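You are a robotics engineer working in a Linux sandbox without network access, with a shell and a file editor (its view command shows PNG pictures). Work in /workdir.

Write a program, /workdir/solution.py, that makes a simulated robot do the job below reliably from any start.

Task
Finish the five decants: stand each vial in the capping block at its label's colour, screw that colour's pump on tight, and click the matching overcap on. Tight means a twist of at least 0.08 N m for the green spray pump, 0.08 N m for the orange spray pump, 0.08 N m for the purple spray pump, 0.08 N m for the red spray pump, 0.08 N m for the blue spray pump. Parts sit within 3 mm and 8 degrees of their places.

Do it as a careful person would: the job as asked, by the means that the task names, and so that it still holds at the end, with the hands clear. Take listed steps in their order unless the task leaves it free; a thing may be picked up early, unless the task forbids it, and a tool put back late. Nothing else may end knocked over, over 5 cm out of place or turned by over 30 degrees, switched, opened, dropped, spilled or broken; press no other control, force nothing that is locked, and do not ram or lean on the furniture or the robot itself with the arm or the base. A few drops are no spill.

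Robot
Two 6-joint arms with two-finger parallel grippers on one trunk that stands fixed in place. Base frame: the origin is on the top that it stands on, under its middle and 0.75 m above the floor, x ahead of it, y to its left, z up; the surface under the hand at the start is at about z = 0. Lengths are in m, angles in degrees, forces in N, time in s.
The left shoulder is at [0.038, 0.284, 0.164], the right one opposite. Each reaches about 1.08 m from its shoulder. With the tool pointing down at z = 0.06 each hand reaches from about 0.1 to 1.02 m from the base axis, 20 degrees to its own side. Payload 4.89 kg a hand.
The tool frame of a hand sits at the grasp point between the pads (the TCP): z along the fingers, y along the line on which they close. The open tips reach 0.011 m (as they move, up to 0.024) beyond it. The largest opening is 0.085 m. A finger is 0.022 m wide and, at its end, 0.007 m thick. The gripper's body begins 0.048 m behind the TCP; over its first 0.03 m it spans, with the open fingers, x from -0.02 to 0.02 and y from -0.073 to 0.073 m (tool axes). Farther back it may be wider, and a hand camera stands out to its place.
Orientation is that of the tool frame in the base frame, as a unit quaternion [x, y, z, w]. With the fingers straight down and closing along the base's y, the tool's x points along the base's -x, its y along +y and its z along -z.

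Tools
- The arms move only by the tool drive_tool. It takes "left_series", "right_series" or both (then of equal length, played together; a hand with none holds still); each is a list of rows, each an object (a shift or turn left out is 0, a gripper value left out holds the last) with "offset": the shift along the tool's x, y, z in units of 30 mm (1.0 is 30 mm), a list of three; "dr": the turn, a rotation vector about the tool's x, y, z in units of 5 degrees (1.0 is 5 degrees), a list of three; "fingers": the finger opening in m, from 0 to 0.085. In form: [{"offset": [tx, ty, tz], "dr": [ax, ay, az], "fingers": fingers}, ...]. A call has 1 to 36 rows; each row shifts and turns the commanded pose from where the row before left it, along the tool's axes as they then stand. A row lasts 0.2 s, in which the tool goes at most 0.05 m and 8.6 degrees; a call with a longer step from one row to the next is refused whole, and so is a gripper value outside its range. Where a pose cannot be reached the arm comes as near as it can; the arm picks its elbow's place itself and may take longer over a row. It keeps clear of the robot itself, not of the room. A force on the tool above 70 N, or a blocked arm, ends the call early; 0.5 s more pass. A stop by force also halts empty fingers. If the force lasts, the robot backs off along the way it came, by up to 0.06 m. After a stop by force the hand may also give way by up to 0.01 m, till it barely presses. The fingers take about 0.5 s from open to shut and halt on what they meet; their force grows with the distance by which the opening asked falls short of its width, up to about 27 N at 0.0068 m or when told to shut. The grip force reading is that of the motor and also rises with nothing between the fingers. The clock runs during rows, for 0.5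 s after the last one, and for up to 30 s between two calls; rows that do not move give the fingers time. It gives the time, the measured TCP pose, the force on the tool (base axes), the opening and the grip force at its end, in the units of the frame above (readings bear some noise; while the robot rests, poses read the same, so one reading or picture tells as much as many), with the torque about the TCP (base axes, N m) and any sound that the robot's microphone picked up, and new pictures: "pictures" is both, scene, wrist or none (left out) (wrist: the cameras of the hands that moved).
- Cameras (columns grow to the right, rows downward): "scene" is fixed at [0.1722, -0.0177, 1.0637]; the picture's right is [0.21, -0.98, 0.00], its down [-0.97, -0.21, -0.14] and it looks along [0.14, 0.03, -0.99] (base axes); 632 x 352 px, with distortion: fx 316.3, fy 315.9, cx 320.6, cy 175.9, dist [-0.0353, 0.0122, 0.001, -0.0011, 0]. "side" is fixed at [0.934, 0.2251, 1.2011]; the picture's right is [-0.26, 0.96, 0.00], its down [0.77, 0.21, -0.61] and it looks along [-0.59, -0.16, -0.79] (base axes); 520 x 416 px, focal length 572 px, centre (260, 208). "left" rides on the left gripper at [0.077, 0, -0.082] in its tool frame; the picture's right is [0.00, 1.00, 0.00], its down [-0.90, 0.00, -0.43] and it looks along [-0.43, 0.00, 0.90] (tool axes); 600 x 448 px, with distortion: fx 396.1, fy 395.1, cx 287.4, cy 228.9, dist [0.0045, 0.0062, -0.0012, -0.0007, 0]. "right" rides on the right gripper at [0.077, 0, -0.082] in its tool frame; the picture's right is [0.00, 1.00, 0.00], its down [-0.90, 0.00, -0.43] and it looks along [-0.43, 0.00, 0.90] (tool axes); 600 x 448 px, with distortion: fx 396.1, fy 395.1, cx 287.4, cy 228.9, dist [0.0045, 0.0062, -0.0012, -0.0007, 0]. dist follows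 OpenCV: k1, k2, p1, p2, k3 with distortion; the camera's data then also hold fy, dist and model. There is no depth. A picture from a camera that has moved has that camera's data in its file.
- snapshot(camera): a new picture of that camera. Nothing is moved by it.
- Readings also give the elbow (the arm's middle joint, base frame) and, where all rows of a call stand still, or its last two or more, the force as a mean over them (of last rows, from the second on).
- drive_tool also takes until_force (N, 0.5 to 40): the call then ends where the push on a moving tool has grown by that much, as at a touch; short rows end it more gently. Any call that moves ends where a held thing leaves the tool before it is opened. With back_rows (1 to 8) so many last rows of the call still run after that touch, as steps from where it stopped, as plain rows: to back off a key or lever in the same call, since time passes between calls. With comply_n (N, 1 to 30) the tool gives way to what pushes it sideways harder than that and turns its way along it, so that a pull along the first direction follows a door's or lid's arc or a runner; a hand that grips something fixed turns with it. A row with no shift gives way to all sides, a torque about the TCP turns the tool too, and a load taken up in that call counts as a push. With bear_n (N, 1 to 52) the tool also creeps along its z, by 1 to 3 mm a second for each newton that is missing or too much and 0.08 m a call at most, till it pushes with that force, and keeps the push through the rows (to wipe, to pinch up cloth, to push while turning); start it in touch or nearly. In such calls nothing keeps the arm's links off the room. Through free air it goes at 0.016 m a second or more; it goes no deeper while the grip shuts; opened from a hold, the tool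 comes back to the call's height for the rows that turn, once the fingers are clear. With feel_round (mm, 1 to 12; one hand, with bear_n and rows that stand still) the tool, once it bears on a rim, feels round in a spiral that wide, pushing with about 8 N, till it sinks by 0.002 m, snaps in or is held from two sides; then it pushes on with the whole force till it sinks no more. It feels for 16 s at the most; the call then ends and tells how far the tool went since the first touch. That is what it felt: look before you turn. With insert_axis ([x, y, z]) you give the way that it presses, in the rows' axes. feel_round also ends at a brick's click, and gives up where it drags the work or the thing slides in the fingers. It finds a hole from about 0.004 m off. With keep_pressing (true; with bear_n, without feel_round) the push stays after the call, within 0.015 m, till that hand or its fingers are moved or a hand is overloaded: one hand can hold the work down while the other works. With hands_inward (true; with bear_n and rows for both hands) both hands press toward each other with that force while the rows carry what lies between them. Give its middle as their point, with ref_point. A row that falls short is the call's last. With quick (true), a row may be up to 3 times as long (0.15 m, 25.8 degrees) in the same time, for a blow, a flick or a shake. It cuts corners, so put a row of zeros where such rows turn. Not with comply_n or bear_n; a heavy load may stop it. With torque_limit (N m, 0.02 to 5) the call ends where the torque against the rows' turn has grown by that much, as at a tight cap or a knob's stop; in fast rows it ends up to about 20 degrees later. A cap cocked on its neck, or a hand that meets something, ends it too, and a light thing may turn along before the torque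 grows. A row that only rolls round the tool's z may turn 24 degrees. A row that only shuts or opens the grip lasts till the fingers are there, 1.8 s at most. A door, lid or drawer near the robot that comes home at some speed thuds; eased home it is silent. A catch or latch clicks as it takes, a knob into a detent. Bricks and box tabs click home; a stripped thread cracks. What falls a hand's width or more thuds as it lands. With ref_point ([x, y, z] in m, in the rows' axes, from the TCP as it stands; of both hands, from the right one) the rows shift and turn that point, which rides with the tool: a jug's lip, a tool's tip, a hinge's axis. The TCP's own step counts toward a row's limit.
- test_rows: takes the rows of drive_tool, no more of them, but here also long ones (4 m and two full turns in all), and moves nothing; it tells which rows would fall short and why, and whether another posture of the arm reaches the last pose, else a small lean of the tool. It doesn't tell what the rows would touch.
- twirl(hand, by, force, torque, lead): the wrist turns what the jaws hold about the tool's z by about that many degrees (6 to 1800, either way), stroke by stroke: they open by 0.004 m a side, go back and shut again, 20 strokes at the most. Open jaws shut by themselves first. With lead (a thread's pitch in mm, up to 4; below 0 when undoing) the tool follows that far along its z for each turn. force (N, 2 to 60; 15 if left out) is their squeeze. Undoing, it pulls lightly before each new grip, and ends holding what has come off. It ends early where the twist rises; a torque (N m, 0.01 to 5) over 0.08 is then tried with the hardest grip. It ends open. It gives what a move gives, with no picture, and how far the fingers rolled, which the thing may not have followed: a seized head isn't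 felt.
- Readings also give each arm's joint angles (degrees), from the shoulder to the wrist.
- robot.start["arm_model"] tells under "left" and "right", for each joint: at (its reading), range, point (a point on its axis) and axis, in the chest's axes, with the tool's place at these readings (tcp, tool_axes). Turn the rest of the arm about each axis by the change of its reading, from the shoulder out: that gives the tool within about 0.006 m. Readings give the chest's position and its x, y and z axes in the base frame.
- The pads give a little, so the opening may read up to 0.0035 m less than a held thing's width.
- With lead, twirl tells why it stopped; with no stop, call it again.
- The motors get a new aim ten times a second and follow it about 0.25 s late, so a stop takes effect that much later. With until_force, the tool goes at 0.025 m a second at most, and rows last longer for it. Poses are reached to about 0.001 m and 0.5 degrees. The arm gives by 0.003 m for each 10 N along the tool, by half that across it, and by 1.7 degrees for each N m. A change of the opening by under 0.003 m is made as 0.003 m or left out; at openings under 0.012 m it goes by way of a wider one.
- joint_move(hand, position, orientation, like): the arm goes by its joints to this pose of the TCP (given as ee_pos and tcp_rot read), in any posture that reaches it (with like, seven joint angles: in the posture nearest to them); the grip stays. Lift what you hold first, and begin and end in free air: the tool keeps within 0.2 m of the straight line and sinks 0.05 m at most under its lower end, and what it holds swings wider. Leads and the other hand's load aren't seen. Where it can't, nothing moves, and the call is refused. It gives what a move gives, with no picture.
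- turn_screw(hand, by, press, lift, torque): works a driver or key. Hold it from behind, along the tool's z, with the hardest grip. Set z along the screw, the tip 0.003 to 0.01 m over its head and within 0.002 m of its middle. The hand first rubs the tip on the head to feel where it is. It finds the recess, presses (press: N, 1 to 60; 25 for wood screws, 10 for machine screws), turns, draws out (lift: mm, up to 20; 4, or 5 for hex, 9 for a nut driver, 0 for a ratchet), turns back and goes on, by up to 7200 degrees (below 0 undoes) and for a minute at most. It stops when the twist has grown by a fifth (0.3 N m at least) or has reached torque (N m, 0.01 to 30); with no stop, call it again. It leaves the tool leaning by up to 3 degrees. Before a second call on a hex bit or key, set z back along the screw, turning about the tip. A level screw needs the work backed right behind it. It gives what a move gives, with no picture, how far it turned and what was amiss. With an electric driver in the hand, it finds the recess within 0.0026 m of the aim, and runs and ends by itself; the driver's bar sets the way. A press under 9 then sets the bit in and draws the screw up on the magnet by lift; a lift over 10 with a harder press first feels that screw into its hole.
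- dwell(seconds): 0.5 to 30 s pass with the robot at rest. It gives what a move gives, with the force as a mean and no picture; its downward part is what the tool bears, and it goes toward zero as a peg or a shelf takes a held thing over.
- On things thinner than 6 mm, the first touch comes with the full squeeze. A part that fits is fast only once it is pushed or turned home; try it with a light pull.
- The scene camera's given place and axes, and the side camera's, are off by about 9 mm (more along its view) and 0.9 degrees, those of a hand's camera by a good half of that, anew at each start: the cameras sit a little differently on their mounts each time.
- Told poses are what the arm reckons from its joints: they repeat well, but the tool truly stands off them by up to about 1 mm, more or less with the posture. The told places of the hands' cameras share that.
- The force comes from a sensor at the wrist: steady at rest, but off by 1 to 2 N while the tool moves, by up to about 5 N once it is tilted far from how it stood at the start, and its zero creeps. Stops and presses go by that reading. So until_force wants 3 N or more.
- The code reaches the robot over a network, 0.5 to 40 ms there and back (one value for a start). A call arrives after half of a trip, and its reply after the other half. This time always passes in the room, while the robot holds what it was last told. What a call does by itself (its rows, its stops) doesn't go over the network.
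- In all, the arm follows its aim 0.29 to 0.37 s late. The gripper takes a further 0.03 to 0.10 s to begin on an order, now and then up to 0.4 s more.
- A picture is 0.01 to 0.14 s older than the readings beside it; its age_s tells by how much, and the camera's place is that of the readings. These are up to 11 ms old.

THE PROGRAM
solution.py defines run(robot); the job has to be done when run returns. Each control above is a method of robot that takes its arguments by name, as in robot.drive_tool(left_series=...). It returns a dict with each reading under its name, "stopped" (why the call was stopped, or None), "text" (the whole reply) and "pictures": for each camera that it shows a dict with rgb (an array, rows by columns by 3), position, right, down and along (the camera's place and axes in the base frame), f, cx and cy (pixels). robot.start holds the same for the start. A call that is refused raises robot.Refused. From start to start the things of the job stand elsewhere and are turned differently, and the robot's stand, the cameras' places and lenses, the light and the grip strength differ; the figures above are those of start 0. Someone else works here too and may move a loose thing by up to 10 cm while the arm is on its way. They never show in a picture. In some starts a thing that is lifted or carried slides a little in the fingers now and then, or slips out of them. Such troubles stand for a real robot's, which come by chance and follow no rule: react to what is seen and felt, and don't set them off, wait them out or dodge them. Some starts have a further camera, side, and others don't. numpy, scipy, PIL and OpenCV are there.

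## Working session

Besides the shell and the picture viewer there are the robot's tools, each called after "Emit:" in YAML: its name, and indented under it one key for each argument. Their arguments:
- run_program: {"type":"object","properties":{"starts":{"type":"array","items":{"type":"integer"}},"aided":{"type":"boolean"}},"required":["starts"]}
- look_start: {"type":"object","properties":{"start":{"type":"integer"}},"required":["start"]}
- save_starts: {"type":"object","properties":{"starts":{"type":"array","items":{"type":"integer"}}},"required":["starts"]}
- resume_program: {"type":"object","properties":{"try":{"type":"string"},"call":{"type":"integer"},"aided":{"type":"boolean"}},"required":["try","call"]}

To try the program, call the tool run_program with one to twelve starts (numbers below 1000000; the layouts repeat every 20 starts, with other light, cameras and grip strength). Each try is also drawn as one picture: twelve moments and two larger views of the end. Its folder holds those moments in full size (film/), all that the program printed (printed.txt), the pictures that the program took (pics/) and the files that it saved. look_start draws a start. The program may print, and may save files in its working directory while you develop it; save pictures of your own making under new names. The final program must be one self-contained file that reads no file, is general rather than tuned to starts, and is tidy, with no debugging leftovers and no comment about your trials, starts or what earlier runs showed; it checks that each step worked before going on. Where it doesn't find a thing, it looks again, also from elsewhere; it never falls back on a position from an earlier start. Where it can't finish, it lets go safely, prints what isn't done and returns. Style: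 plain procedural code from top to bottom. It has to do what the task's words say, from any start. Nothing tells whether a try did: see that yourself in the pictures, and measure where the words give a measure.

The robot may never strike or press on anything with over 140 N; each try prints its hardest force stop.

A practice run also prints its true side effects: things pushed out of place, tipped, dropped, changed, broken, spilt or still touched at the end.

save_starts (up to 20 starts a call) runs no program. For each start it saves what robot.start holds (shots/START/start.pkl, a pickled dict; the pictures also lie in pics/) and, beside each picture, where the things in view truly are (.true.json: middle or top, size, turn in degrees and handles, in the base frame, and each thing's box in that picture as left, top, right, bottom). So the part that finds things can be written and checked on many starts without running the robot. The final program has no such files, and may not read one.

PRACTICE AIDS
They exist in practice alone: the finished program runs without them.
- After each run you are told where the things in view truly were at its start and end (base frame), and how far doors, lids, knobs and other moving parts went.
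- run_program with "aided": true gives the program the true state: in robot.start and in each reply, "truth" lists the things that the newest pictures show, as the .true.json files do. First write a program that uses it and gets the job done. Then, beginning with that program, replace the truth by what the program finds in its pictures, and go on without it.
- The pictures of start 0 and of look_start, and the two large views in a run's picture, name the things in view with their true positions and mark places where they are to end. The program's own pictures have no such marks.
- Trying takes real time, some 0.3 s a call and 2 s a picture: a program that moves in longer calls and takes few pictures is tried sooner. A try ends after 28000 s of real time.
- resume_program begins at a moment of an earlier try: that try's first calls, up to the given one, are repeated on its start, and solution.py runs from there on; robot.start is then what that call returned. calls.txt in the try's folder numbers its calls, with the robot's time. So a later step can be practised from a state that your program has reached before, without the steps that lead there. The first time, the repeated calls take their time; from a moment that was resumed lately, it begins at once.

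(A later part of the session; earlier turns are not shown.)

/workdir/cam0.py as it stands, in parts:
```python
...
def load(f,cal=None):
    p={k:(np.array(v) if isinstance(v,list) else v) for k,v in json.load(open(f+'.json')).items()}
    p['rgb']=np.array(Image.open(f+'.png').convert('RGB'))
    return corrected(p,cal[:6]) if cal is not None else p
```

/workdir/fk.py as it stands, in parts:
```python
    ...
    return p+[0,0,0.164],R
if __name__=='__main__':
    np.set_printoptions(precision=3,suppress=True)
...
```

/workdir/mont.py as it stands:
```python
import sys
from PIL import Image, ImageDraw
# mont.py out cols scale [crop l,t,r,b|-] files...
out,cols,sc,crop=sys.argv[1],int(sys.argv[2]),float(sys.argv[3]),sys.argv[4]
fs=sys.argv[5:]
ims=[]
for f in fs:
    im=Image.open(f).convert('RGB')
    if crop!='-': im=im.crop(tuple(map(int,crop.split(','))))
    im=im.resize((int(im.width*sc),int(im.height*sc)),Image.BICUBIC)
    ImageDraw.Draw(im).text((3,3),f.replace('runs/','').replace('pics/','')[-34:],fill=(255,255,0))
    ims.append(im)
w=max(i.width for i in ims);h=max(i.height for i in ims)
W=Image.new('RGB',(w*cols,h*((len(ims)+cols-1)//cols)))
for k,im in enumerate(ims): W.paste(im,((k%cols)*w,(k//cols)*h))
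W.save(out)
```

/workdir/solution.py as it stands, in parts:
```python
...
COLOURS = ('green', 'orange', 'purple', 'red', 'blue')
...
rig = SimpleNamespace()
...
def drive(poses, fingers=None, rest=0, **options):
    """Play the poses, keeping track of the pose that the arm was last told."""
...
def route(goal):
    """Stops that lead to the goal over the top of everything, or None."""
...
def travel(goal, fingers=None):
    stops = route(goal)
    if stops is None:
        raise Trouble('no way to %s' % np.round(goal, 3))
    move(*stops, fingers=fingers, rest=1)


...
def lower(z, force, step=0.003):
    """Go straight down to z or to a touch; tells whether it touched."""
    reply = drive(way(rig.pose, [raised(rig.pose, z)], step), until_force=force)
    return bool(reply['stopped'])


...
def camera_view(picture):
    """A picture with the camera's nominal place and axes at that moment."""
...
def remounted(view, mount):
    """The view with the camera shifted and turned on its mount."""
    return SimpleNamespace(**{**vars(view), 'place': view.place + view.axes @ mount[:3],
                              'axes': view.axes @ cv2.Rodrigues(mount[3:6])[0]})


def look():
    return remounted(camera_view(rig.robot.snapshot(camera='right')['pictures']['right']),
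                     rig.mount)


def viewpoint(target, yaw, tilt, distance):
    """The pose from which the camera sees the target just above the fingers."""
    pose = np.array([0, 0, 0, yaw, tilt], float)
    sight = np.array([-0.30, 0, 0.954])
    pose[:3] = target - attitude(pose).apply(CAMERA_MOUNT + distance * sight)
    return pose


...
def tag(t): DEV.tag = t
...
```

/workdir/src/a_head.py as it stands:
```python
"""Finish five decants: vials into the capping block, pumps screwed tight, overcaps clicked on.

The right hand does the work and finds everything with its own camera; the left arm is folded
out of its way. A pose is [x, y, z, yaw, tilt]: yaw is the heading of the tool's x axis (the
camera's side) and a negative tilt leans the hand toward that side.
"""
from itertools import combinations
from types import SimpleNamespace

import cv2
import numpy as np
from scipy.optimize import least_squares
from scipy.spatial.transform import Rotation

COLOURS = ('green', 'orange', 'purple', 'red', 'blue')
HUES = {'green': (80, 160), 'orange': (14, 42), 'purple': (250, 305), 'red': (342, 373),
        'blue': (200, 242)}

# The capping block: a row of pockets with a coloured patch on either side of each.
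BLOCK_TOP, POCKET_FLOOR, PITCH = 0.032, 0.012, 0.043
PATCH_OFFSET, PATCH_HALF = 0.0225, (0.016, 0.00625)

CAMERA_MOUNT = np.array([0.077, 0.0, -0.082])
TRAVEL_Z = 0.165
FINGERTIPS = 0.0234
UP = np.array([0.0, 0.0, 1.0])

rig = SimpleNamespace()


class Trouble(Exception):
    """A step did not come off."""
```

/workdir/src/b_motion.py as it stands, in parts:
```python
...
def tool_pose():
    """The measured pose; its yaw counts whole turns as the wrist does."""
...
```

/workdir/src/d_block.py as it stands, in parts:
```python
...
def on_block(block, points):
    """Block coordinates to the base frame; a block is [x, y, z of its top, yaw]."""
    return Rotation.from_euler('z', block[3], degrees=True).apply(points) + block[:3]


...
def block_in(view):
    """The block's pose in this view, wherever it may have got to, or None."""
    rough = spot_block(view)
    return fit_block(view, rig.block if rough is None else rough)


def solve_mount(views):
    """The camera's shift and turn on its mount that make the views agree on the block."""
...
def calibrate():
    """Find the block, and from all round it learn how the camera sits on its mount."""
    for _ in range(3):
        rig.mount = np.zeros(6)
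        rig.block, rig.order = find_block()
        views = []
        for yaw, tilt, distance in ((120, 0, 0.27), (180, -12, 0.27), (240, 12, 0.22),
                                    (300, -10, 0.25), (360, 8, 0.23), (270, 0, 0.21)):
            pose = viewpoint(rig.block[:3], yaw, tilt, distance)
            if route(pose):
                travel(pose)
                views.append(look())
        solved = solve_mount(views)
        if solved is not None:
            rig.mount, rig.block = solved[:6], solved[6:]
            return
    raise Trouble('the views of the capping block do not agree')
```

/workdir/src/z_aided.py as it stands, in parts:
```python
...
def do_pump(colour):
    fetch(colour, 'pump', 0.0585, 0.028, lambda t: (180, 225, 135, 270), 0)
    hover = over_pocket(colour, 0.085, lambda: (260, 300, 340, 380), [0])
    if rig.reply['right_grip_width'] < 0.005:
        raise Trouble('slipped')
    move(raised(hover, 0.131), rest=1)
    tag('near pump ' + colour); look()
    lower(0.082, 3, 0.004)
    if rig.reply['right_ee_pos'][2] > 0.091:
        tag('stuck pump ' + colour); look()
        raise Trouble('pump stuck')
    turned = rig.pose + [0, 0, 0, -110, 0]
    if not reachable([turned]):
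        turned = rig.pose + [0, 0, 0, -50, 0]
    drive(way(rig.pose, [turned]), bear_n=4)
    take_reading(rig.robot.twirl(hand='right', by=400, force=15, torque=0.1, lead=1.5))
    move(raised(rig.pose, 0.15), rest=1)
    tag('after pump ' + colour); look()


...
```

```bash
cd /workdir; cat runs/012_start1/log.txt | cut -c1-190 | sed -n '18,75p'; echo ...; tail -22 runs/012_start1/log.txt | cut -c1-190; grep ">>" runs/012_start1/log.txt
```

```text
#2 6s drive  [612.7,-420.5,335.3] yaw=180.0 z=[-0.1,0.1] F=[0.1,0.2,0.4] Tz=0.0 w=85.3  
#4 10s drive  [237.6,99.4,274.3] yaw=179.7 z=[-10.0,-0.2] F=[0.3,0.1,-0.5] Tz=0.0 w=85.3  
#5 pic 
#8 14s drive  [185.1,34.1,206.9] yaw=119.9 z=[0.2,0.0] F=[-0.1,0.5,0.2] Tz=0.0 w=85.3  
#9 pic 
#12 17s drive  [146.4,31.1,202.6] yaw=180.3 z=[12.0,0.0] F=[0.6,0.4,0.2] Tz=0.0 w=85.3  
#13 pic 
#16 20s drive  [205.4,63.7,155.0] yaw=239.7 z=[-6.1,-10.2] F=[0.1,0.5,0.6] Tz=0.02 w=85.3  
#17 pic 
#20 23s drive  [199.5,9.3,186.7] yaw=300.2 z=[-4.9,8.6] F=[0.2,-0.3,0.0] Tz=-0.03 w=85.3  
#21 pic 
#24 26s drive  [159.5,31.6,166.7] yaw=359.9 z=[8.1,0.2] F=[0.7,0.2,-0.4] Tz=0.0 w=85.3  
#25 pic 
#28 30s drive  [186.8,45.0,149.9] yaw=270.0 z=[-0.2,0.1] F=[0.3,0.3,0.9] Tz=0.01 w=85.3  
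#29 pic 
   >> mount [-3.15  2.92  7.45] [ 0.07  0.44 -1.45] [  0.1919   0.0299   0.0316 -27.2373] ['green', 'orange', 'purple', 'red', 'blue']
#32 34s drive  [260.0,282.2,228.3] yaw=269.9 z=[0.2,9.7] F=[-0.5,-0.2,0.2] Tz=-0.04 w=85.3  
#33 pic survey
#36 37s drive  [301.1,305.7,228.7] yaw=330.4 z=[-8.5,5.2] F=[0.2,0.1,-0.2] Tz=-0.02 w=85.3  
#37 pic survey
#40 42s drive  [218.7,306.6,229.0] yaw=210.2 z=[8.5,5.1] F=[0.8,-0.2,-0.5] Tz=0.0 w=85.3  
#41 pic survey
#44 46s drive  [236.4,-129.5,263.3] yaw=179.9 z=[0.0,0.0] F=[0.0,0.2,0.0] Tz=-0.01 w=85.3  
#45 pic survey
#48 49s drive  [252.9,-119.4,234.1] yaw=120.0 z=[-0.2,-0.3] F=[-0.3,-0.6,0.3] Tz=0.0 w=85.3  
#49 pic survey
#54 54s drive  [315.9,360.4,135.5] yaw=269.8 z=[0.1,14.9] F=[0.0,-0.5,0.3] Tz=-0.02 w=35.9  
#55 pic view vial green
#57 56s drive  [316.5,367.3,101.9] yaw=269.8 z=[0.1,14.9] F=[-0.8,-0.3,0.3] Tz=-0.05 w=35.9  
#58 pic hover vial green
#59 59s drive {'until_force': 8} [316.2,366.7,61.8] yaw=270.3 z=[0.0,14.9] F=[-0.2,-0.1,0.4] Tz=-0.03 w=35.9  
#60 60s drive  [316.2,366.7,62.0] yaw=270.3 z=[0.0,14.9] F=[-0.4,0.2,0.9] Tz=-0.03 w=20.8  
#61 pic held vial green
#62 61s drive  [315.8,366.4,164.7] yaw=270.3 z=[0.0,14.7] F=[0.1,-0.4,-0.5] Tz=-0.03 w=20.8  
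#63 pic lifted vial green
      T citrus decant vial [317, 367, 136] -90.0 0 rel[1.2, 0.6, -28.7]
#67 65s drive  [115.4,68.6,165.0] yaw=242.7 z=[6.7,13.1] F=[0.5,0.5,-0.3] Tz=-0.02 w=20.8  
#68 pic over green
      T citrus decant vial [116, 69, 136] -117.0 0 rel[0.6, 0.4, -29.0]
   >> block [ 1.37  1.17 -0.06  0.08]
#69 66s drive  [116.7,70.3,100.1] yaw=242.7 z=[6.7,13.3] F=[0.0,0.1,-0.1] Tz=-0.02 w=20.8  
#70 pic near vial green
      T citrus decant vial [118, 71, 71] -117.0 0 rel[1.3, 0.7, -29.1]
#71 69s drive {'until_force': 5} [117.1,70.7,68.2] yaw=242.7 z=[6.7,13.1] F=[0.2,-0.5,0.7] Tz=0.0 w=20.8 stopped in row 12 (right hand): the force on the tool changed by as much as was asked
#72 70s drive  [117.1,70.7,68.1] yaw=242.7 z=[6.7,13.1] F=[0.3,0.0,-0.1] Tz=-0.01 w=36.3  
#73 72s drive  [117.0,70.5,139.8] yaw=242.7 z=[6.7,13.3] F=[0.3,-0.2,0.3] Tz=-0.01 w=36.3  
#74 pic after vial green
      T citrus decant vial [118, 71, 40] -117.0 0 
#79 74s drive  [268.3,279.3,135.5] yaw=270.2 z=[0.2,14.7] F=[0.3,-0.2,1.3] Tz=-0.01 w=36.3  
#80 pic view vial orange
#82 76s drive  [268.6,286.6,102.9] yaw=270.2 z=[0.2,14.7] F=[-0.1,0.4,0.7] Tz=-0.02 w=36.3  
#83 pic hover vial orange
#84 79s drive {'until_force': 8} [269.0,285.8,61.8] yaw=270.1 z=[-0.0,15.1] F=[-0.3,0.1,0.6] Tz=-0.03 w=36.3  
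#85 80s drive  [269.0,285.8,61.8] yaw=270.1 z=[-0.0,15.1] F=[-0.2,0.0,0.9] Tz=-0.02 w=20.8  
#86 pic held vial orange
#87 82s drive  [268.7,285.5,165.3] yaw=270.1 z=[-0.0,15.1] F=[0.0,-0.2,-0.8] Tz=-0.04 w=20.8  
#88 pic lifted vial orange
      T amber decant vial [270, 286, 137] -90.0 0 rel[1.3, 0.5, -28.3]
...
#179 156s drive  [275.0,-161.5,135.3] yaw=180.1 z=[-0.0,0.2] F=[-0.1,0.3,1.4] Tz=0.01 w=28.3  
#180 pic view pump green
#182 158s drive  [255.6,-161.2,106.5] yaw=180.2 z=[-0.0,0.2] F=[-0.4,0.9,0.7] Tz=0.0 w=28.3  
#183 pic hover pump green
#184 161s drive {'until_force': 8} [256.3,-161.2,67.1] yaw=179.7 z=[0.3,-0.2] F=[0.1,0.1,0.8] Tz=0.01 w=28.3  
#185 162s drive  [256.3,-161.2,67.1] yaw=179.7 z=[0.3,-0.2] F=[0.2,-0.3,1.2] Tz=0.0 w=13.2  
#186 pic held pump green
#187 164s drive  [255.9,-161.3,165.2] yaw=179.5 z=[0.3,-0.3] F=[0.0,0.4,-0.3] Tz=-0.01 w=13.2  
#188 pic lifted pump green
      T green spray pump [255, -162, 134] -90.0 0 rel[-0.9, -0.7, -31.2]
#192 167s drive  [114.8,67.9,165.4] yaw=260.1 z=[-0.1,0.3] F=[0.5,-0.9,0.5] Tz=0.0 w=13.2  
#193 pic over green
      T green spray pump [115, 67, 135] -9.0 0 rel[0.2, -0.9, -30.4]
   >> block [ 1.33  2.87 -0.2  -0.03]
#194 168s drive  [116.5,70.3,131.0] yaw=260.0 z=[0.1,-0.2] F=[-0.1,0.1,1.0] Tz=0.0 w=13.2  
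#195 pic near pump green
      T green spray pump [117, 69, 101] -9.0 0 rel[0.5, -1.3, -30.0]
#196 171s drive {'until_force': 3} [116.7,70.6,101.8] yaw=260.0 z=[0.1,-0.1] F=[-0.4,0.4,2.6] Tz=0.0 w=13.2 stopped in row 10 (right hand): the force on the tool changed by as much as was as
#197 pic stuck pump green
      T green spray pump [117, 69, 71] -9.0 2 rel[0.3, -1.6, -30.8]
   >> TROUBLE do_pump green pump stuck
   >> real time 208 cpu 4
   >> mount [-3.15  2.92  7.45] [ 0.07  0.44 -1.45] [  0.1919   0.0299   0.0316 -27.2373] ['green', 'orange', 'purple', 'red', 'blue']
   >> block [ 1.37  1.17 -0.06  0.08]
   >> block [-0.45 -0.83  0.03  0.01]
   >> block [-0.3  -0.86 -0.14 -0.01]
   >> block [-0.3  -0.42  0.26 -0.04]
   >> block [-0.79 -0.65 -0.11 -0.  ]
   >> block [ 1.33  2.87 -0.2  -0.03]
   >> TROUBLE do_pump green pump stuck
   >> real time 208 cpu 4
```

```bash
cd /workdir; python mont.py v/a.png 3 1.0 - runs/012_start1/pics/{055,068,070,180,183,188,193,195,197}_right.png
```

```text
Traceback (most recent call last):
  File "/workdir/mont.py", line 8, in <module>
    im=Image.open(f).convert('RGB')
       ~~~~~~~~~~^^^
FileNotFoundError: [Errno 2] No such file or directory: 'runs/012_start1/pics/055_right.png'
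```

View /workdir/v/a.png

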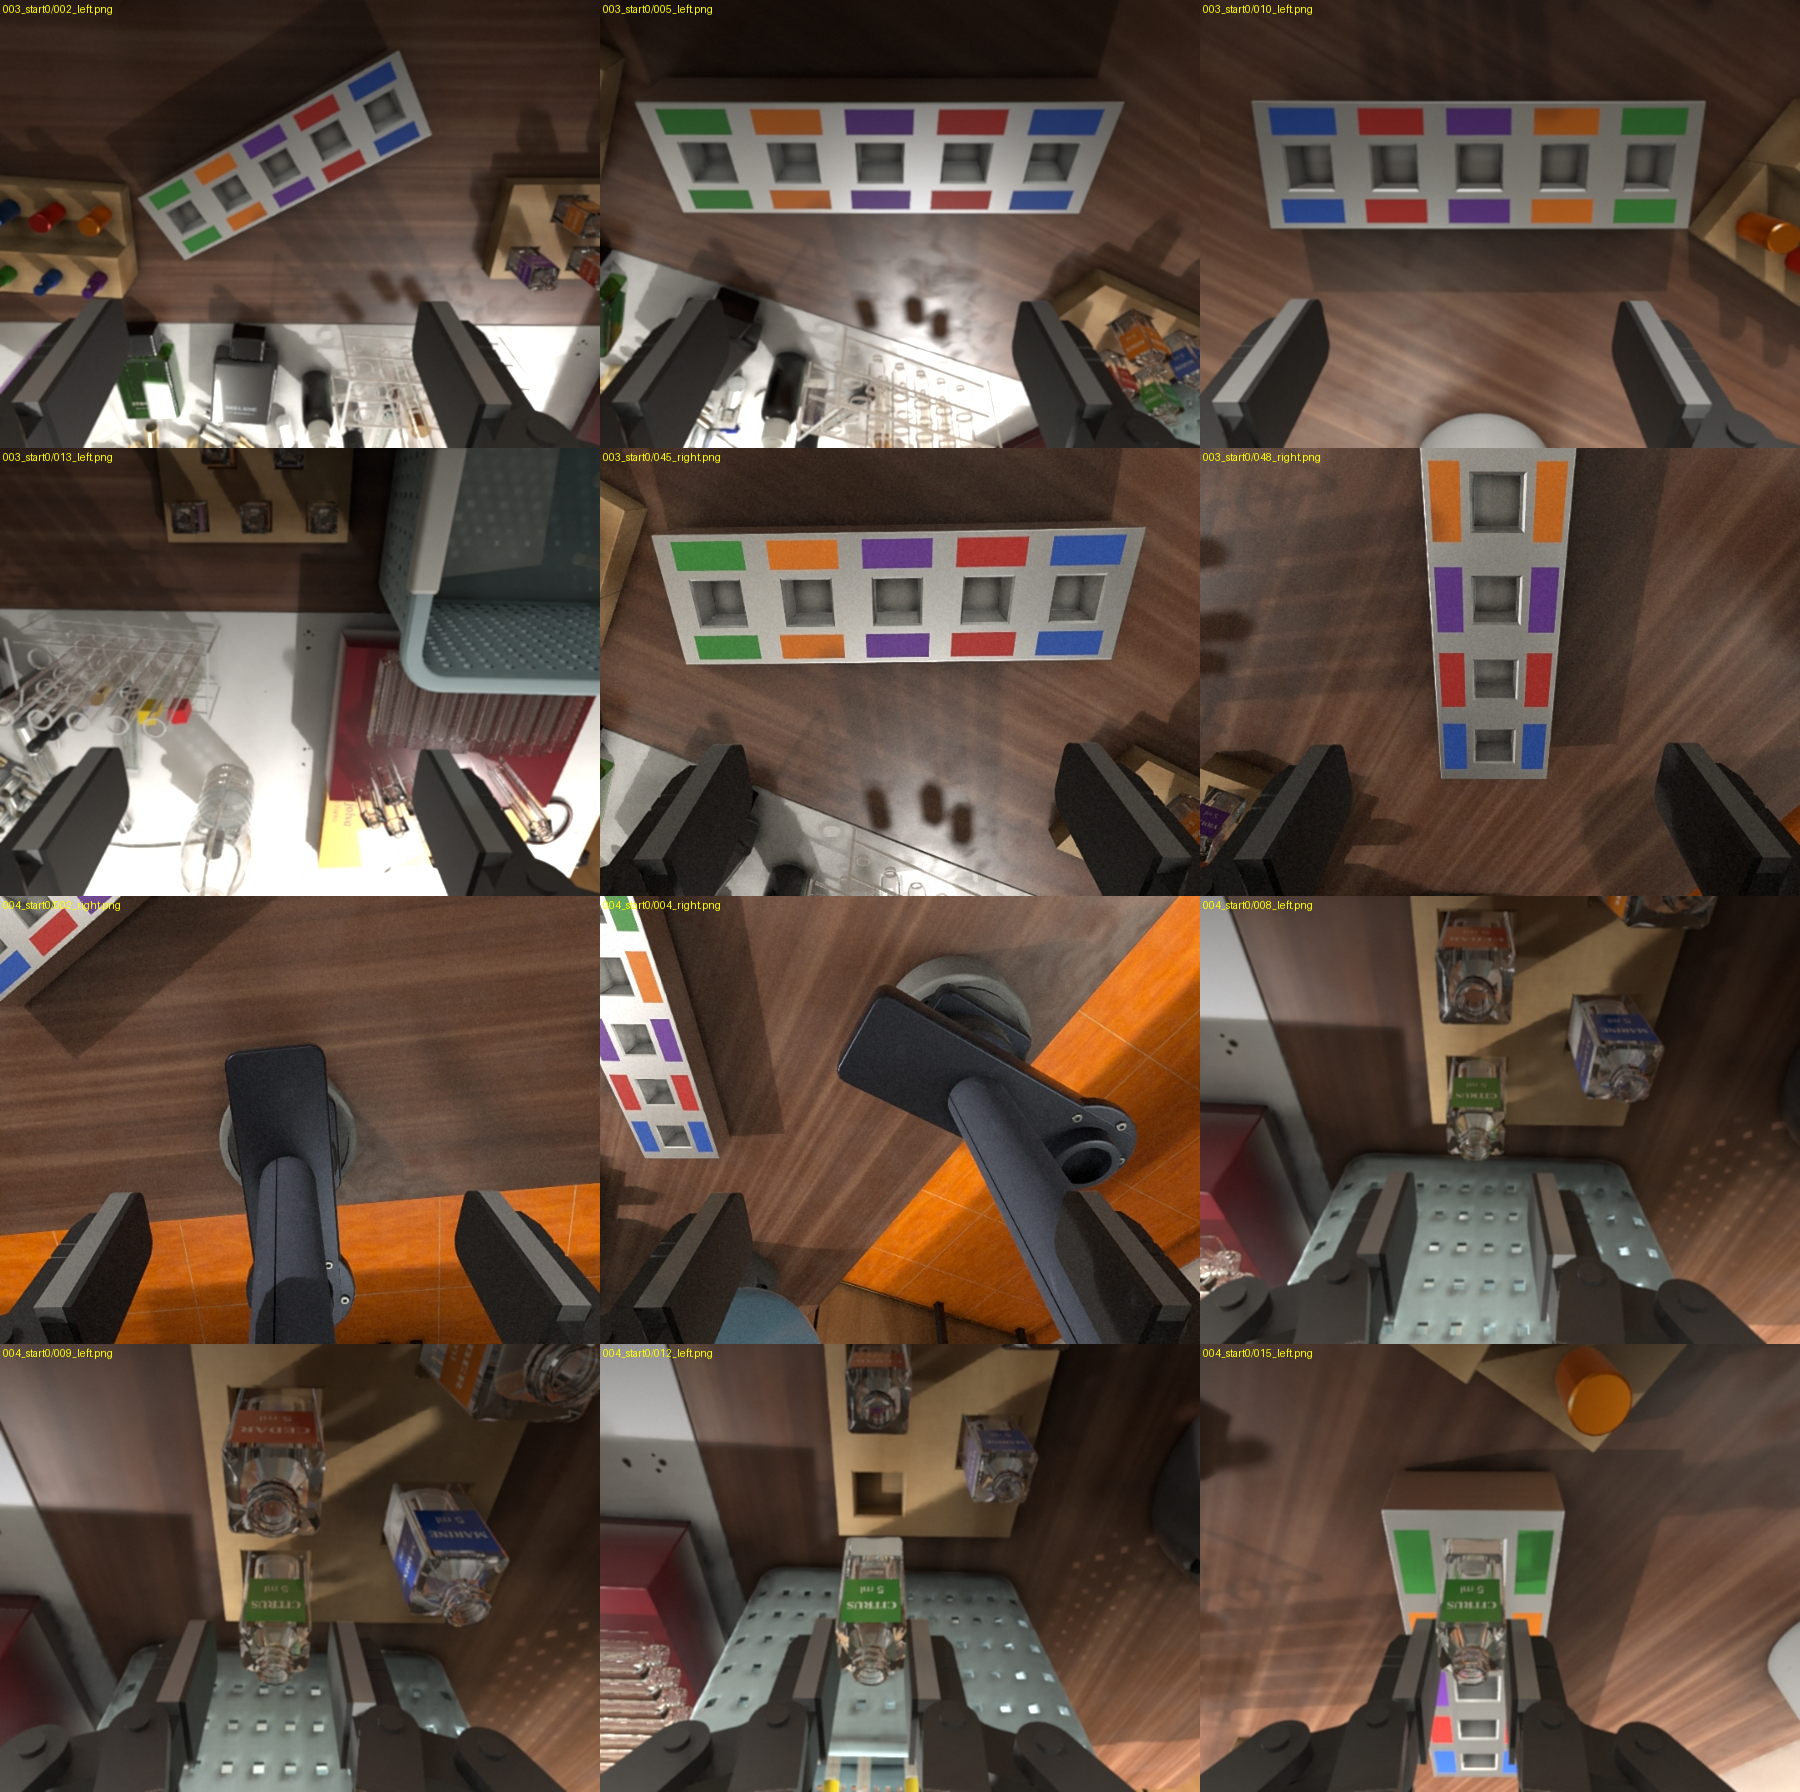

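```bash
cd /workdir; ls runs/012_start1/ runs/012_start1/pics | tr '\n' ' '; sed -n '50,58p' runs/012_start1/calls.txt; tail -3 runs/012_start1/calls.txt
```

```text
runs/012_start1/: calls.txt film film.png log.txt pics printed.txt recs.pkl solution.py  runs/012_start1/pics: 000_left.json 000_left.png 000_right.json 000_right.png 000_scene.json 000_scene.png 000_side.json 000_side.png 006_right.json 006_right.png 011_right.json 011_right.png 016_right.json 016_right.png 020_right.json 020_right.png 025_right.json 025_right.png 029_right.json 029_right.png 034_right.json 034_right.png 038_right.json 038_right.png 043_right.json 043_right.png 047_right.json 047_right.png 052_right.json 052_right.png 056_right.json 056_right.png 063_right.json 063_right.png 066_right.json 066_right.png 070_right.json 070_right.png 072_right.json 072_right.png 078_right.json 078_right.png 080_right.json 080_right.png 085_right.json 085_right.png 091_right.json 091_right.png 095_right.json 095_right.png 098_right.json 098_right.png 101_right.json 101_right.png 106_right.json 106_right.png 108_right.json 108_right.png 113_right.json 113_right.png 120_right.json 120_right.png 123_right.json 123_right.png 127_right.json 127_right.png 129_right.json 129_right.png 134_right.json 134_right.png 137_right.json 137_right.png 141_right.json 141_right.png 148_right.json 148_right.png 151_right.json 151_right.png 154_right.json 154_right.png 157_right.json 157_right.png 162_right.json 162_right.png 164_right.json 164_right.png 169_right.json 169_right.png 175_right.json 175_right.png 179_right.json 179_right.png 182_right.json 182_right.png 184_right.json 184_right.png 190_right.json 190_right.png 192_right.json 192_right.png 196_right.json 196_right.png 203_right.json 203_right.png 206_right.json 206_right.png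 209_right.json 209_right.png 211_right.json 211_right.png 217_right.json 217_right.png 219_right.json 219_right.png 221_right.json 221_right.png 50 48.7 s test_rows
51 48.7 s test_rows
52 48.8 s test_rows
53 48.8 s test_rows
54 54.0 s drive_tool
55 54.0 s snapshot
56 54.1 s test_rows
57 55.9 s drive_tool
58 56.0 s snapshot
195 168.4 s snapshot
196 171.0 s drive_tool
197 171.0 s snapshot
```

```bash
cd /workdir; cat > off.py <<'E'
import glob,pickle,os,sys,numpy as np,cv2
from PIL import Image,ImageDraw
import solution as S
from solution import *
np.set_printoptions(precision=2,suppress=True,linewidth=170)
VN=dict(zip(COLOURS,('citrus','amber','violet','cedar','marine')))
def tname(kind,c): return {'vial':VN[c]+' decant vial','pump':c+' spray pump','cap':c+' overcap'}[kind]
def rdir(run): return glob.glob(f'runs/{int(run):03d}_*')[0]
def recs(run):
    d=rdir(run); R=pickle.load(open(d+'/recs.pkl','rb'))
    fs=sorted((f for f in glob.glob(d+'/pics/*.png') if not os.path.basename(f).startswith('000')),key=lambda f:int(os.path.basename(f).split('_')[0]))
    assert len(fs)>=len(R),(len(fs),len(R))
    fs=fs[len(fs)-len(R):]
    last=None
    for r,f in zip(R[::-1],fs[::-1]):
        r['file']=f; r['run']=int(run)
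        r['T']={t['name']:t for t in (r['truth'] or [])}
    return R
def view(r,mount=None):
    rig.reply=r['reply']; rig.order=r['order']; rig.block=r['block']
    rig.mount=r['mount'] if mount is None else mount
    v=camera_view({**r['pic'],'rgb':np.array(Image.open(r['file']).convert('RGB'))})
    return remounted(v,rig.mount)
def sheet(ims,cols,out='v/a.png',labels=None,sc=1):
    ims=[Image.fromarray(np.ascontiguousarray(i)) for i in ims]
    ims=[i.resize((int(i.width*sc),int(i.height*sc)),Image.BICUBIC) for i in ims]
    w=max(i.width for i in ims);h=max(i.height for i in ims)
    W=Image.new('RGB',(w*cols,h*((len(ims)+cols-1)//cols)))
    for k,im in enumerate(ims):
        if labels: ImageDraw.Draw(im).text((3,3),str(labels[k]),fill=(255,255,0))
        W.paste(im,((k%cols)*w,(k//cols)*h))
    W.save(out)
if __name__=='__main__':
    # off.py cols scale crop|- run:n,n,n ...
    cols,sc,crop=int(sys.argv[1]),float(sys.argv[2]),sys.argv[3]; ims=[];lab=[]
    for a in sys.argv[4:]:
        run,ns=a.split(':'); R=recs(run)
        for n in ns.split(','):
            for r in R:
                if (n.isdigit() and r['n']==int(n)) or (not n.isdigit() and n.replace('_',' ') in r['tag']):
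                    im=Image.open(r['file']).convert('RGB')
                    if crop!='-': im=im.crop(tuple(map(int,crop.split(','))))
                    ims.append(np.array(im)); lab.append(f"{run}#{r['n']} {r['tag']}")
    sheet(ims,cols,labels=lab,sc=sc)
E
python off.py 3 0.9 - 12:55,68,70,180,183,188,193,195,197
```

```text
(no output)
```

View /workdir/v/a.png

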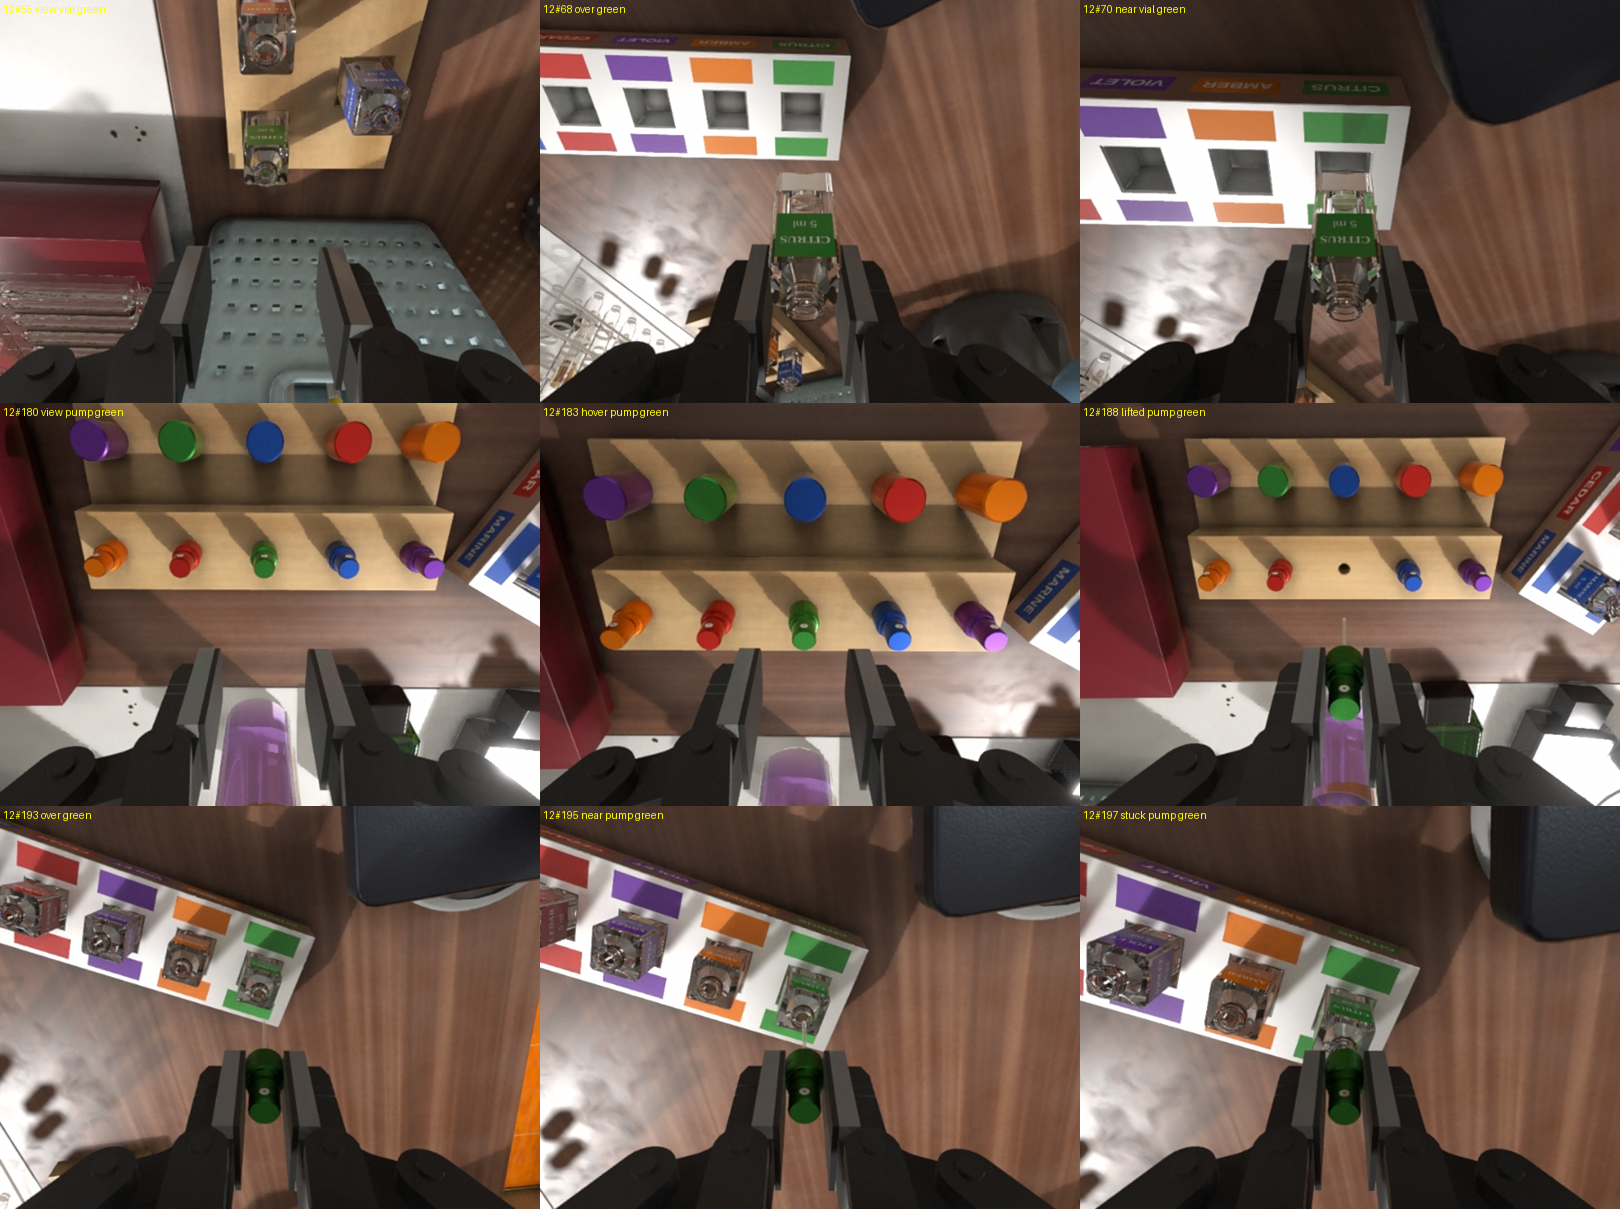

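```bash
cd /workdir; cat > t5.py <<'E'
from off import *
R=recs(sys.argv[1])
mount=R[-1]['mount']
for r in R:
    r['order']=R[-1]['order']; v=view(r,mount); rig.block=R[-1]['block']
    b=block_in(v)
    d=np.array(r['pic']['position'])-(v.tcp+v.turn.apply(CAMERA_MOUNT))
    rel=[ (np.array(t['centre'])-v.tcp)*1e3 for t in r['T'].values() if np.linalg.norm(np.array(t['centre'])-v.tcp)<0.04]
    if b is not None or rel: print(r['n'],r['tag'][:14].ljust(14),(tool_pose()*[1e3,1e3,1e3,1,1]).round(0),'d',d*1e3,None if b is None else b*[1e3,1e3,1e3,1],*rel)
E
python t5.py 12
```

```text
5                [238.  99. 274. 180.  10.] d [ 0.03  1.47 -1.13] [192.72  29.93  31.22 -27.22]
9                [185.  34. 207. 120.  -0.] d [ 0.01  1.21 -0.84] [191.83  29.82  31.46 -27.2 ]
13                [146.  31. 203. 180. -12.] d [ 0.02  1.51 -0.72] [192.08  29.86  30.97 -27.21]
17                [205.  64. 155. 240.  12.] d [ 0.22  1.25 -1.3 ] [191.55  30.11  31.87 -27.28]
21                [200.   9. 187. 300. -10.] d [-0.47  1.49 -1.33] [191.9   29.81  31.92 -27.27]
25                [160.  32. 167. 360.   8.] d [-0.22  1.59 -1.37] [192.01  29.74  31.63 -27.24]
29                [187.  45. 150. 270.  -0.] d [-0.15  1.62 -0.79] [192.23  29.63  31.51 -27.26]
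45 survey         [ 236. -130.  263.  180.    0.] d [-0.1   1.45 -0.8 ] [188.24  29.28  31.27 -27.26]
61 held vial gree [316. 367.  62. 270. -15.] d [-0.29  1.93 -0.92] None [  0.8   0.3 -28. ]
63 lifted vial gr [316. 366. 165. 270. -15.] d [-0.29  1.77 -1.19] None [  1.2   0.6 -28.7]
68 over green     [115.  69. 165. 243. -15.] d [ 0.07  1.48 -1.11] [193.25  31.02  31.5  -27.16] [  0.6   0.4 -29. ]
70 near vial gree [117.  70. 100. 243. -15.] d [ 0.    1.84 -0.85] [193.18  30.82  31.43 -27.12] [  1.3   0.7 -29.1]
74 after vial gre [117.  70. 140. 243. -15.] d [ 0.    1.54 -1.05] [193.3   31.    31.38 -27.15]
86 held vial oran [269. 286.  62. 270. -15.] d [-0.22  1.69 -1.1 ] None [  1.    0.2 -27.8]
88 lifted vial or [269. 286. 165. 270. -15.] d [ 0.18  1.69 -1.1 ] None [  1.3   0.5 -28.3]
93 over orange    [154.  50. 164. 243. -15.] d [ 0.19  1.85 -1.15] [192.8   30.19  31.53 -27.15] [  0.5  -0.3 -28.4]
95 near vial oran [154.  49. 100. 243. -15.] d [ 0.19  1.75 -1.15] [192.59  30.09  31.7  -27.19] [  0.7  -0.3 -28.6]
99 after vial ora [155.  50. 140. 243. -15.] d [-0.09  1.51 -1.24] [193.01  30.35  31.63 -27.13]
111 held vial purp [317. 259.  62. 270. -15.] d [ 0.05  1.72 -0.59] None [  1.6   0.1 -28.2]
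113 lifted vial pu [317. 258. 165. 270. -15.] d [-0.15  1.82 -0.69] None [  0.9   0.5 -28.9]
118 over purple    [193.  29. 166. 243. -15.] d [-0.03  1.81 -1.07] [192.5   29.33  31.39 -27.17] [  0.7  -0.2 -28.6]
120 near vial purp [193.  29. 100. 243. -15.] d [ 0.17  1.81 -1.27] [192.36  29.46  31.54 -27.16] [  1.2  -0.1 -29.5]
124 after vial pur [193.  30. 141. 243. -15.] d [-0.23  1.71 -0.87] [192.48  29.49  31.35 -27.16]
136 held vial red  [318. 313.  61. 270. -15.] d [-0.15  1.55 -0.95] None [  1.5   0.1 -27.1]
138 lifted vial re [318. 312. 164. 270. -15.] d [-0.05  1.75 -1.15] None [  1.5   0.7 -27.4]
143 over red       [232.   9. 165. 243. -15.] d [-0.25  1.83 -1.23] [192.2   28.91  31.64 -27.21] [  0.5  -0.1 -27.9]
145 near vial red  [231.  10. 100. 243. -15.] d [-0.25  1.7  -1.33] [192.07  29.    31.5  -27.18] [  1.1   0.4 -28.2]
149 after vial red [231.   9. 140. 243. -15.] d [-0.11  1.67 -1.1 ] [192.07  28.86  31.33 -27.19]
161 held vial blue [269. 340.  62. 270. -15.] d [ 0.1   1.8  -1.15] None [  1.3  -0.7 -28.3]
163 lifted vial bl [269. 340. 165. 270. -15.] d [-0.12  1.71 -1.03] None [  1.1  -0.7 -28.9]
168 over blue      [267. -11. 165. 243. -15.] d [ 0.26  1.89 -1.01] [191.41  28.26  31.53 -27.21] [  0.8  -0.3 -28.8]
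170 near vial blue [268. -11. 100. 243. -15.] d [ 0.09  1.45 -1.25] [191.47  28.32  31.45 -27.17] [  0.2  -0.7 -29. ]
174 after vial blu [268. -11. 140. 242. -15.] d [-0.11  1.83 -0.92] [191.62  27.76  31.76 -27.14]
186 held pump gree [ 256. -161.   67.  180.   -0.] d [-0.11  1.71 -1.23] None [ -0.3   0.2 -31.1]
188 lifted pump gr [ 256. -161.  165.  180.   -0.] d [-0.11  1.19 -1.23] None [ -0.9  -0.7 -31.2]
193 over green     [115.  68. 165. 260.  -0.] d [-0.25  1.33 -1.08] [192.74  31.12  31.34 -27.24] [  0.2  -0.9 -30.4]
195 near pump gree [116.  70. 131. 260.   0.] d [-0.15  1.38 -1.2 ] [192.78  31.1   31.12 -27.26] [  0.5  -1.3 -30. ]
197 stuck pump gre [117.  71. 102. 260.   0.] d [-0.45  1.51 -1.2 ] [192.97  30.87  31.62 -27.27] [  0.3  -1.6 -30.8]
```

```bash
cd /workdir; cat > t5.py <<'E'
from off import *
R=recs(sys.argv[1])
for r in R: r['order']=R[-1]['order']
use=[r for r in R if r['n'] in eval(sys.argv[2])]
x=solve_mount([view(r,np.zeros(6)) for r in use]); mount=x[:6]; print(x[:3]*1e3,np.degrees(x[3:6]),x[6:]*[1e3,1e3,1e3,1])
for r in R:
    v=view(r,mount); rig.block=x[6:]
    b=block_in(v)
    if b is not None: print(r['n'],r['tag'][:14].ljust(14),(tool_pose()*[1e3,1e3,1e3,1,1]).round(0),(b-x[6:])*[1e3,1e3,1e3,1])
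E
python t5.py 12 "(9,13,17,21,25,29,68,168,45)"
```

```text
[-1.89  2.33  7.2 ] [-0.08 -0.01 -0.49] [191.72  29.72  31.81 -28.29]
5                [238.  99. 274. 180.  10.] [ 0.07  0.21 -0.01 -0.01]
9                [185.  34. 207. 120.  -0.] [ 0.02 -0.11 -0.02  0.01]
13                [146.  31. 203. 180. -12.] [ 0.31 -0.09 -0.47  0.05]
17                [205.  64. 155. 240.  12.] [-0.28  0.34  0.13 -0.01]
21                [200.   9. 187. 300. -10.] [ 0.15 -0.02  0.39 -0.09]
25                [160.  32. 167. 360.   8.] [ 0.21 -0.14  0.01  0.03]
29                [187.  45. 150. 270.  -0.] [ 0.27 -0.27 -0.1  -0.04]
45 survey         [ 236. -130.  263.  180.    0.] [-0.3   0.3  -0.4   0.04]
49 survey         [ 253. -119.  234.  120.   -0.] [-0.33 -0.07  0.15  0.12]
68 over green     [115.  69. 165. 243. -15.] [ 0.27  0.13 -0.61 -0.01]
70 near vial gree [117.  70. 100. 243. -15.] [ 0.36 -0.37 -0.64  0.02]
74 after vial gre [117.  70. 140. 243. -15.] [ 0.36  0.02 -0.73  0.01]
93 over orange    [154.  50. 164. 243. -15.] [ 0.14  0.04 -0.48  0.01]
95 near vial oran [154.  49. 100. 243. -15.] [ 0.16 -0.35 -0.32 -0.06]
99 after vial ora [155.  50. 140. 243. -15.] [ 0.44  0.11 -0.41  0.02]
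118 over purple    [193.  29. 166. 243. -15.] [ 0.17 -0.18 -0.22 -0.01]
120 near vial purp [193.  29. 100. 243. -15.] [ 0.21 -0.34 -0.15 -0.06]
124 after vial pur [193.  30. 141. 243. -15.] [ 0.23 -0.1  -0.4  -0.02]
143 over red       [232.   9. 165. 243. -15.] [ 0.26  0.05  0.23 -0.05]
145 near vial red  [231.  10. 100. 243. -15.] [ 0.3  -0.11 -0.08 -0.06]
149 after vial red [231.   9. 140. 243. -15.] [ 0.24 -0.14 -0.05 -0.07]
168 over blue      [267. -11. 165. 243. -15.] [-0.13  0.05  0.26 -0.06]
170 near vial blue [268. -11. 100. 243. -15.] [ 0.18 -0.11  0.02 -0.05]
174 after vial blu [268. -11. 140. 242. -15.] [ 0.19 -0.43  0.28 -0.01]
188 lifted pump gr [ 256. -161.  165.  180.   -0.] [-0.59  0.47  0.14  0.19]
193 over green     [115.  68. 165. 260.  -0.] [ 0.31 -0.09 -0.23 -0.03]
195 near pump gree [116.  70. 131. 260.   0.] [ 0.31 -0.16 -0.48 -0.05]
197 stuck pump gre [117.  71. 102. 260.   0.] [ 0.49 -0.5   0.08 -0.05]
```

```bash
cd /workdir; python - <<'E'
s=open('src/d_block.py').read()
old=s[s.index("        for yaw, tilt, distance in ((120"):s.index("            if route(pose):\n                travel(pose)\n                views")]
new='''        for along, yaw, tilt, distance in CALIBRATION_VIEWS:
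            pose = viewpoint(on_block(rig.block, [along, 0, 0]), yaw, tilt, distance)
'''
s=s.replace(old,new); open('src/d_block.py','w').write(s)
s=open('src/a_head.py').read()
s=s.replace("TRAVEL_Z =","""# Place along the block, yaw, tilt and distance of each view that the camera is calibrated from.
CALIBRATION_VIEWS = ((-0.07, 130, 0, 0.24), (0.08, 170, -10, 0.25), (-0.08, 200, 10, 0.22),
                     (0.08, 240, 10, 0.21), (-0.08, 270, -10, 0.23), (0.07, 310, 0, 0.21),
                     (-0.06, 360, 8, 0.23), (0.0, 270, 0, 0.21))
TRAVEL_Z =""",1); open('src/a_head.py','w').write(s)
s=open('src/z_aided.py').read()
s=s.replace("""        tag('stuck pump ' + colour); look()
        raise Trouble('pump stuck')
""","""        tag('stuck pump ' + colour); look()
        drive([], rest=2, bear_n=6, feel_round=3)
        tag('felt pump ' + colour); look()
        if rig.reply['right_ee_pos'][2] > 0.091:
            lower(0.082, 3, 0.004)
        if rig.reply['right_ee_pos'][2] > 0.091:
            raise Trouble('pump stuck')
""")
open('src/z_aided.py','w').write(s)
E
cat src/{a_head,b_motion,c_camera,d_block,z_aided,dev}.py > solution.py; python -c "import solution"
```

```text
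(no output)
```

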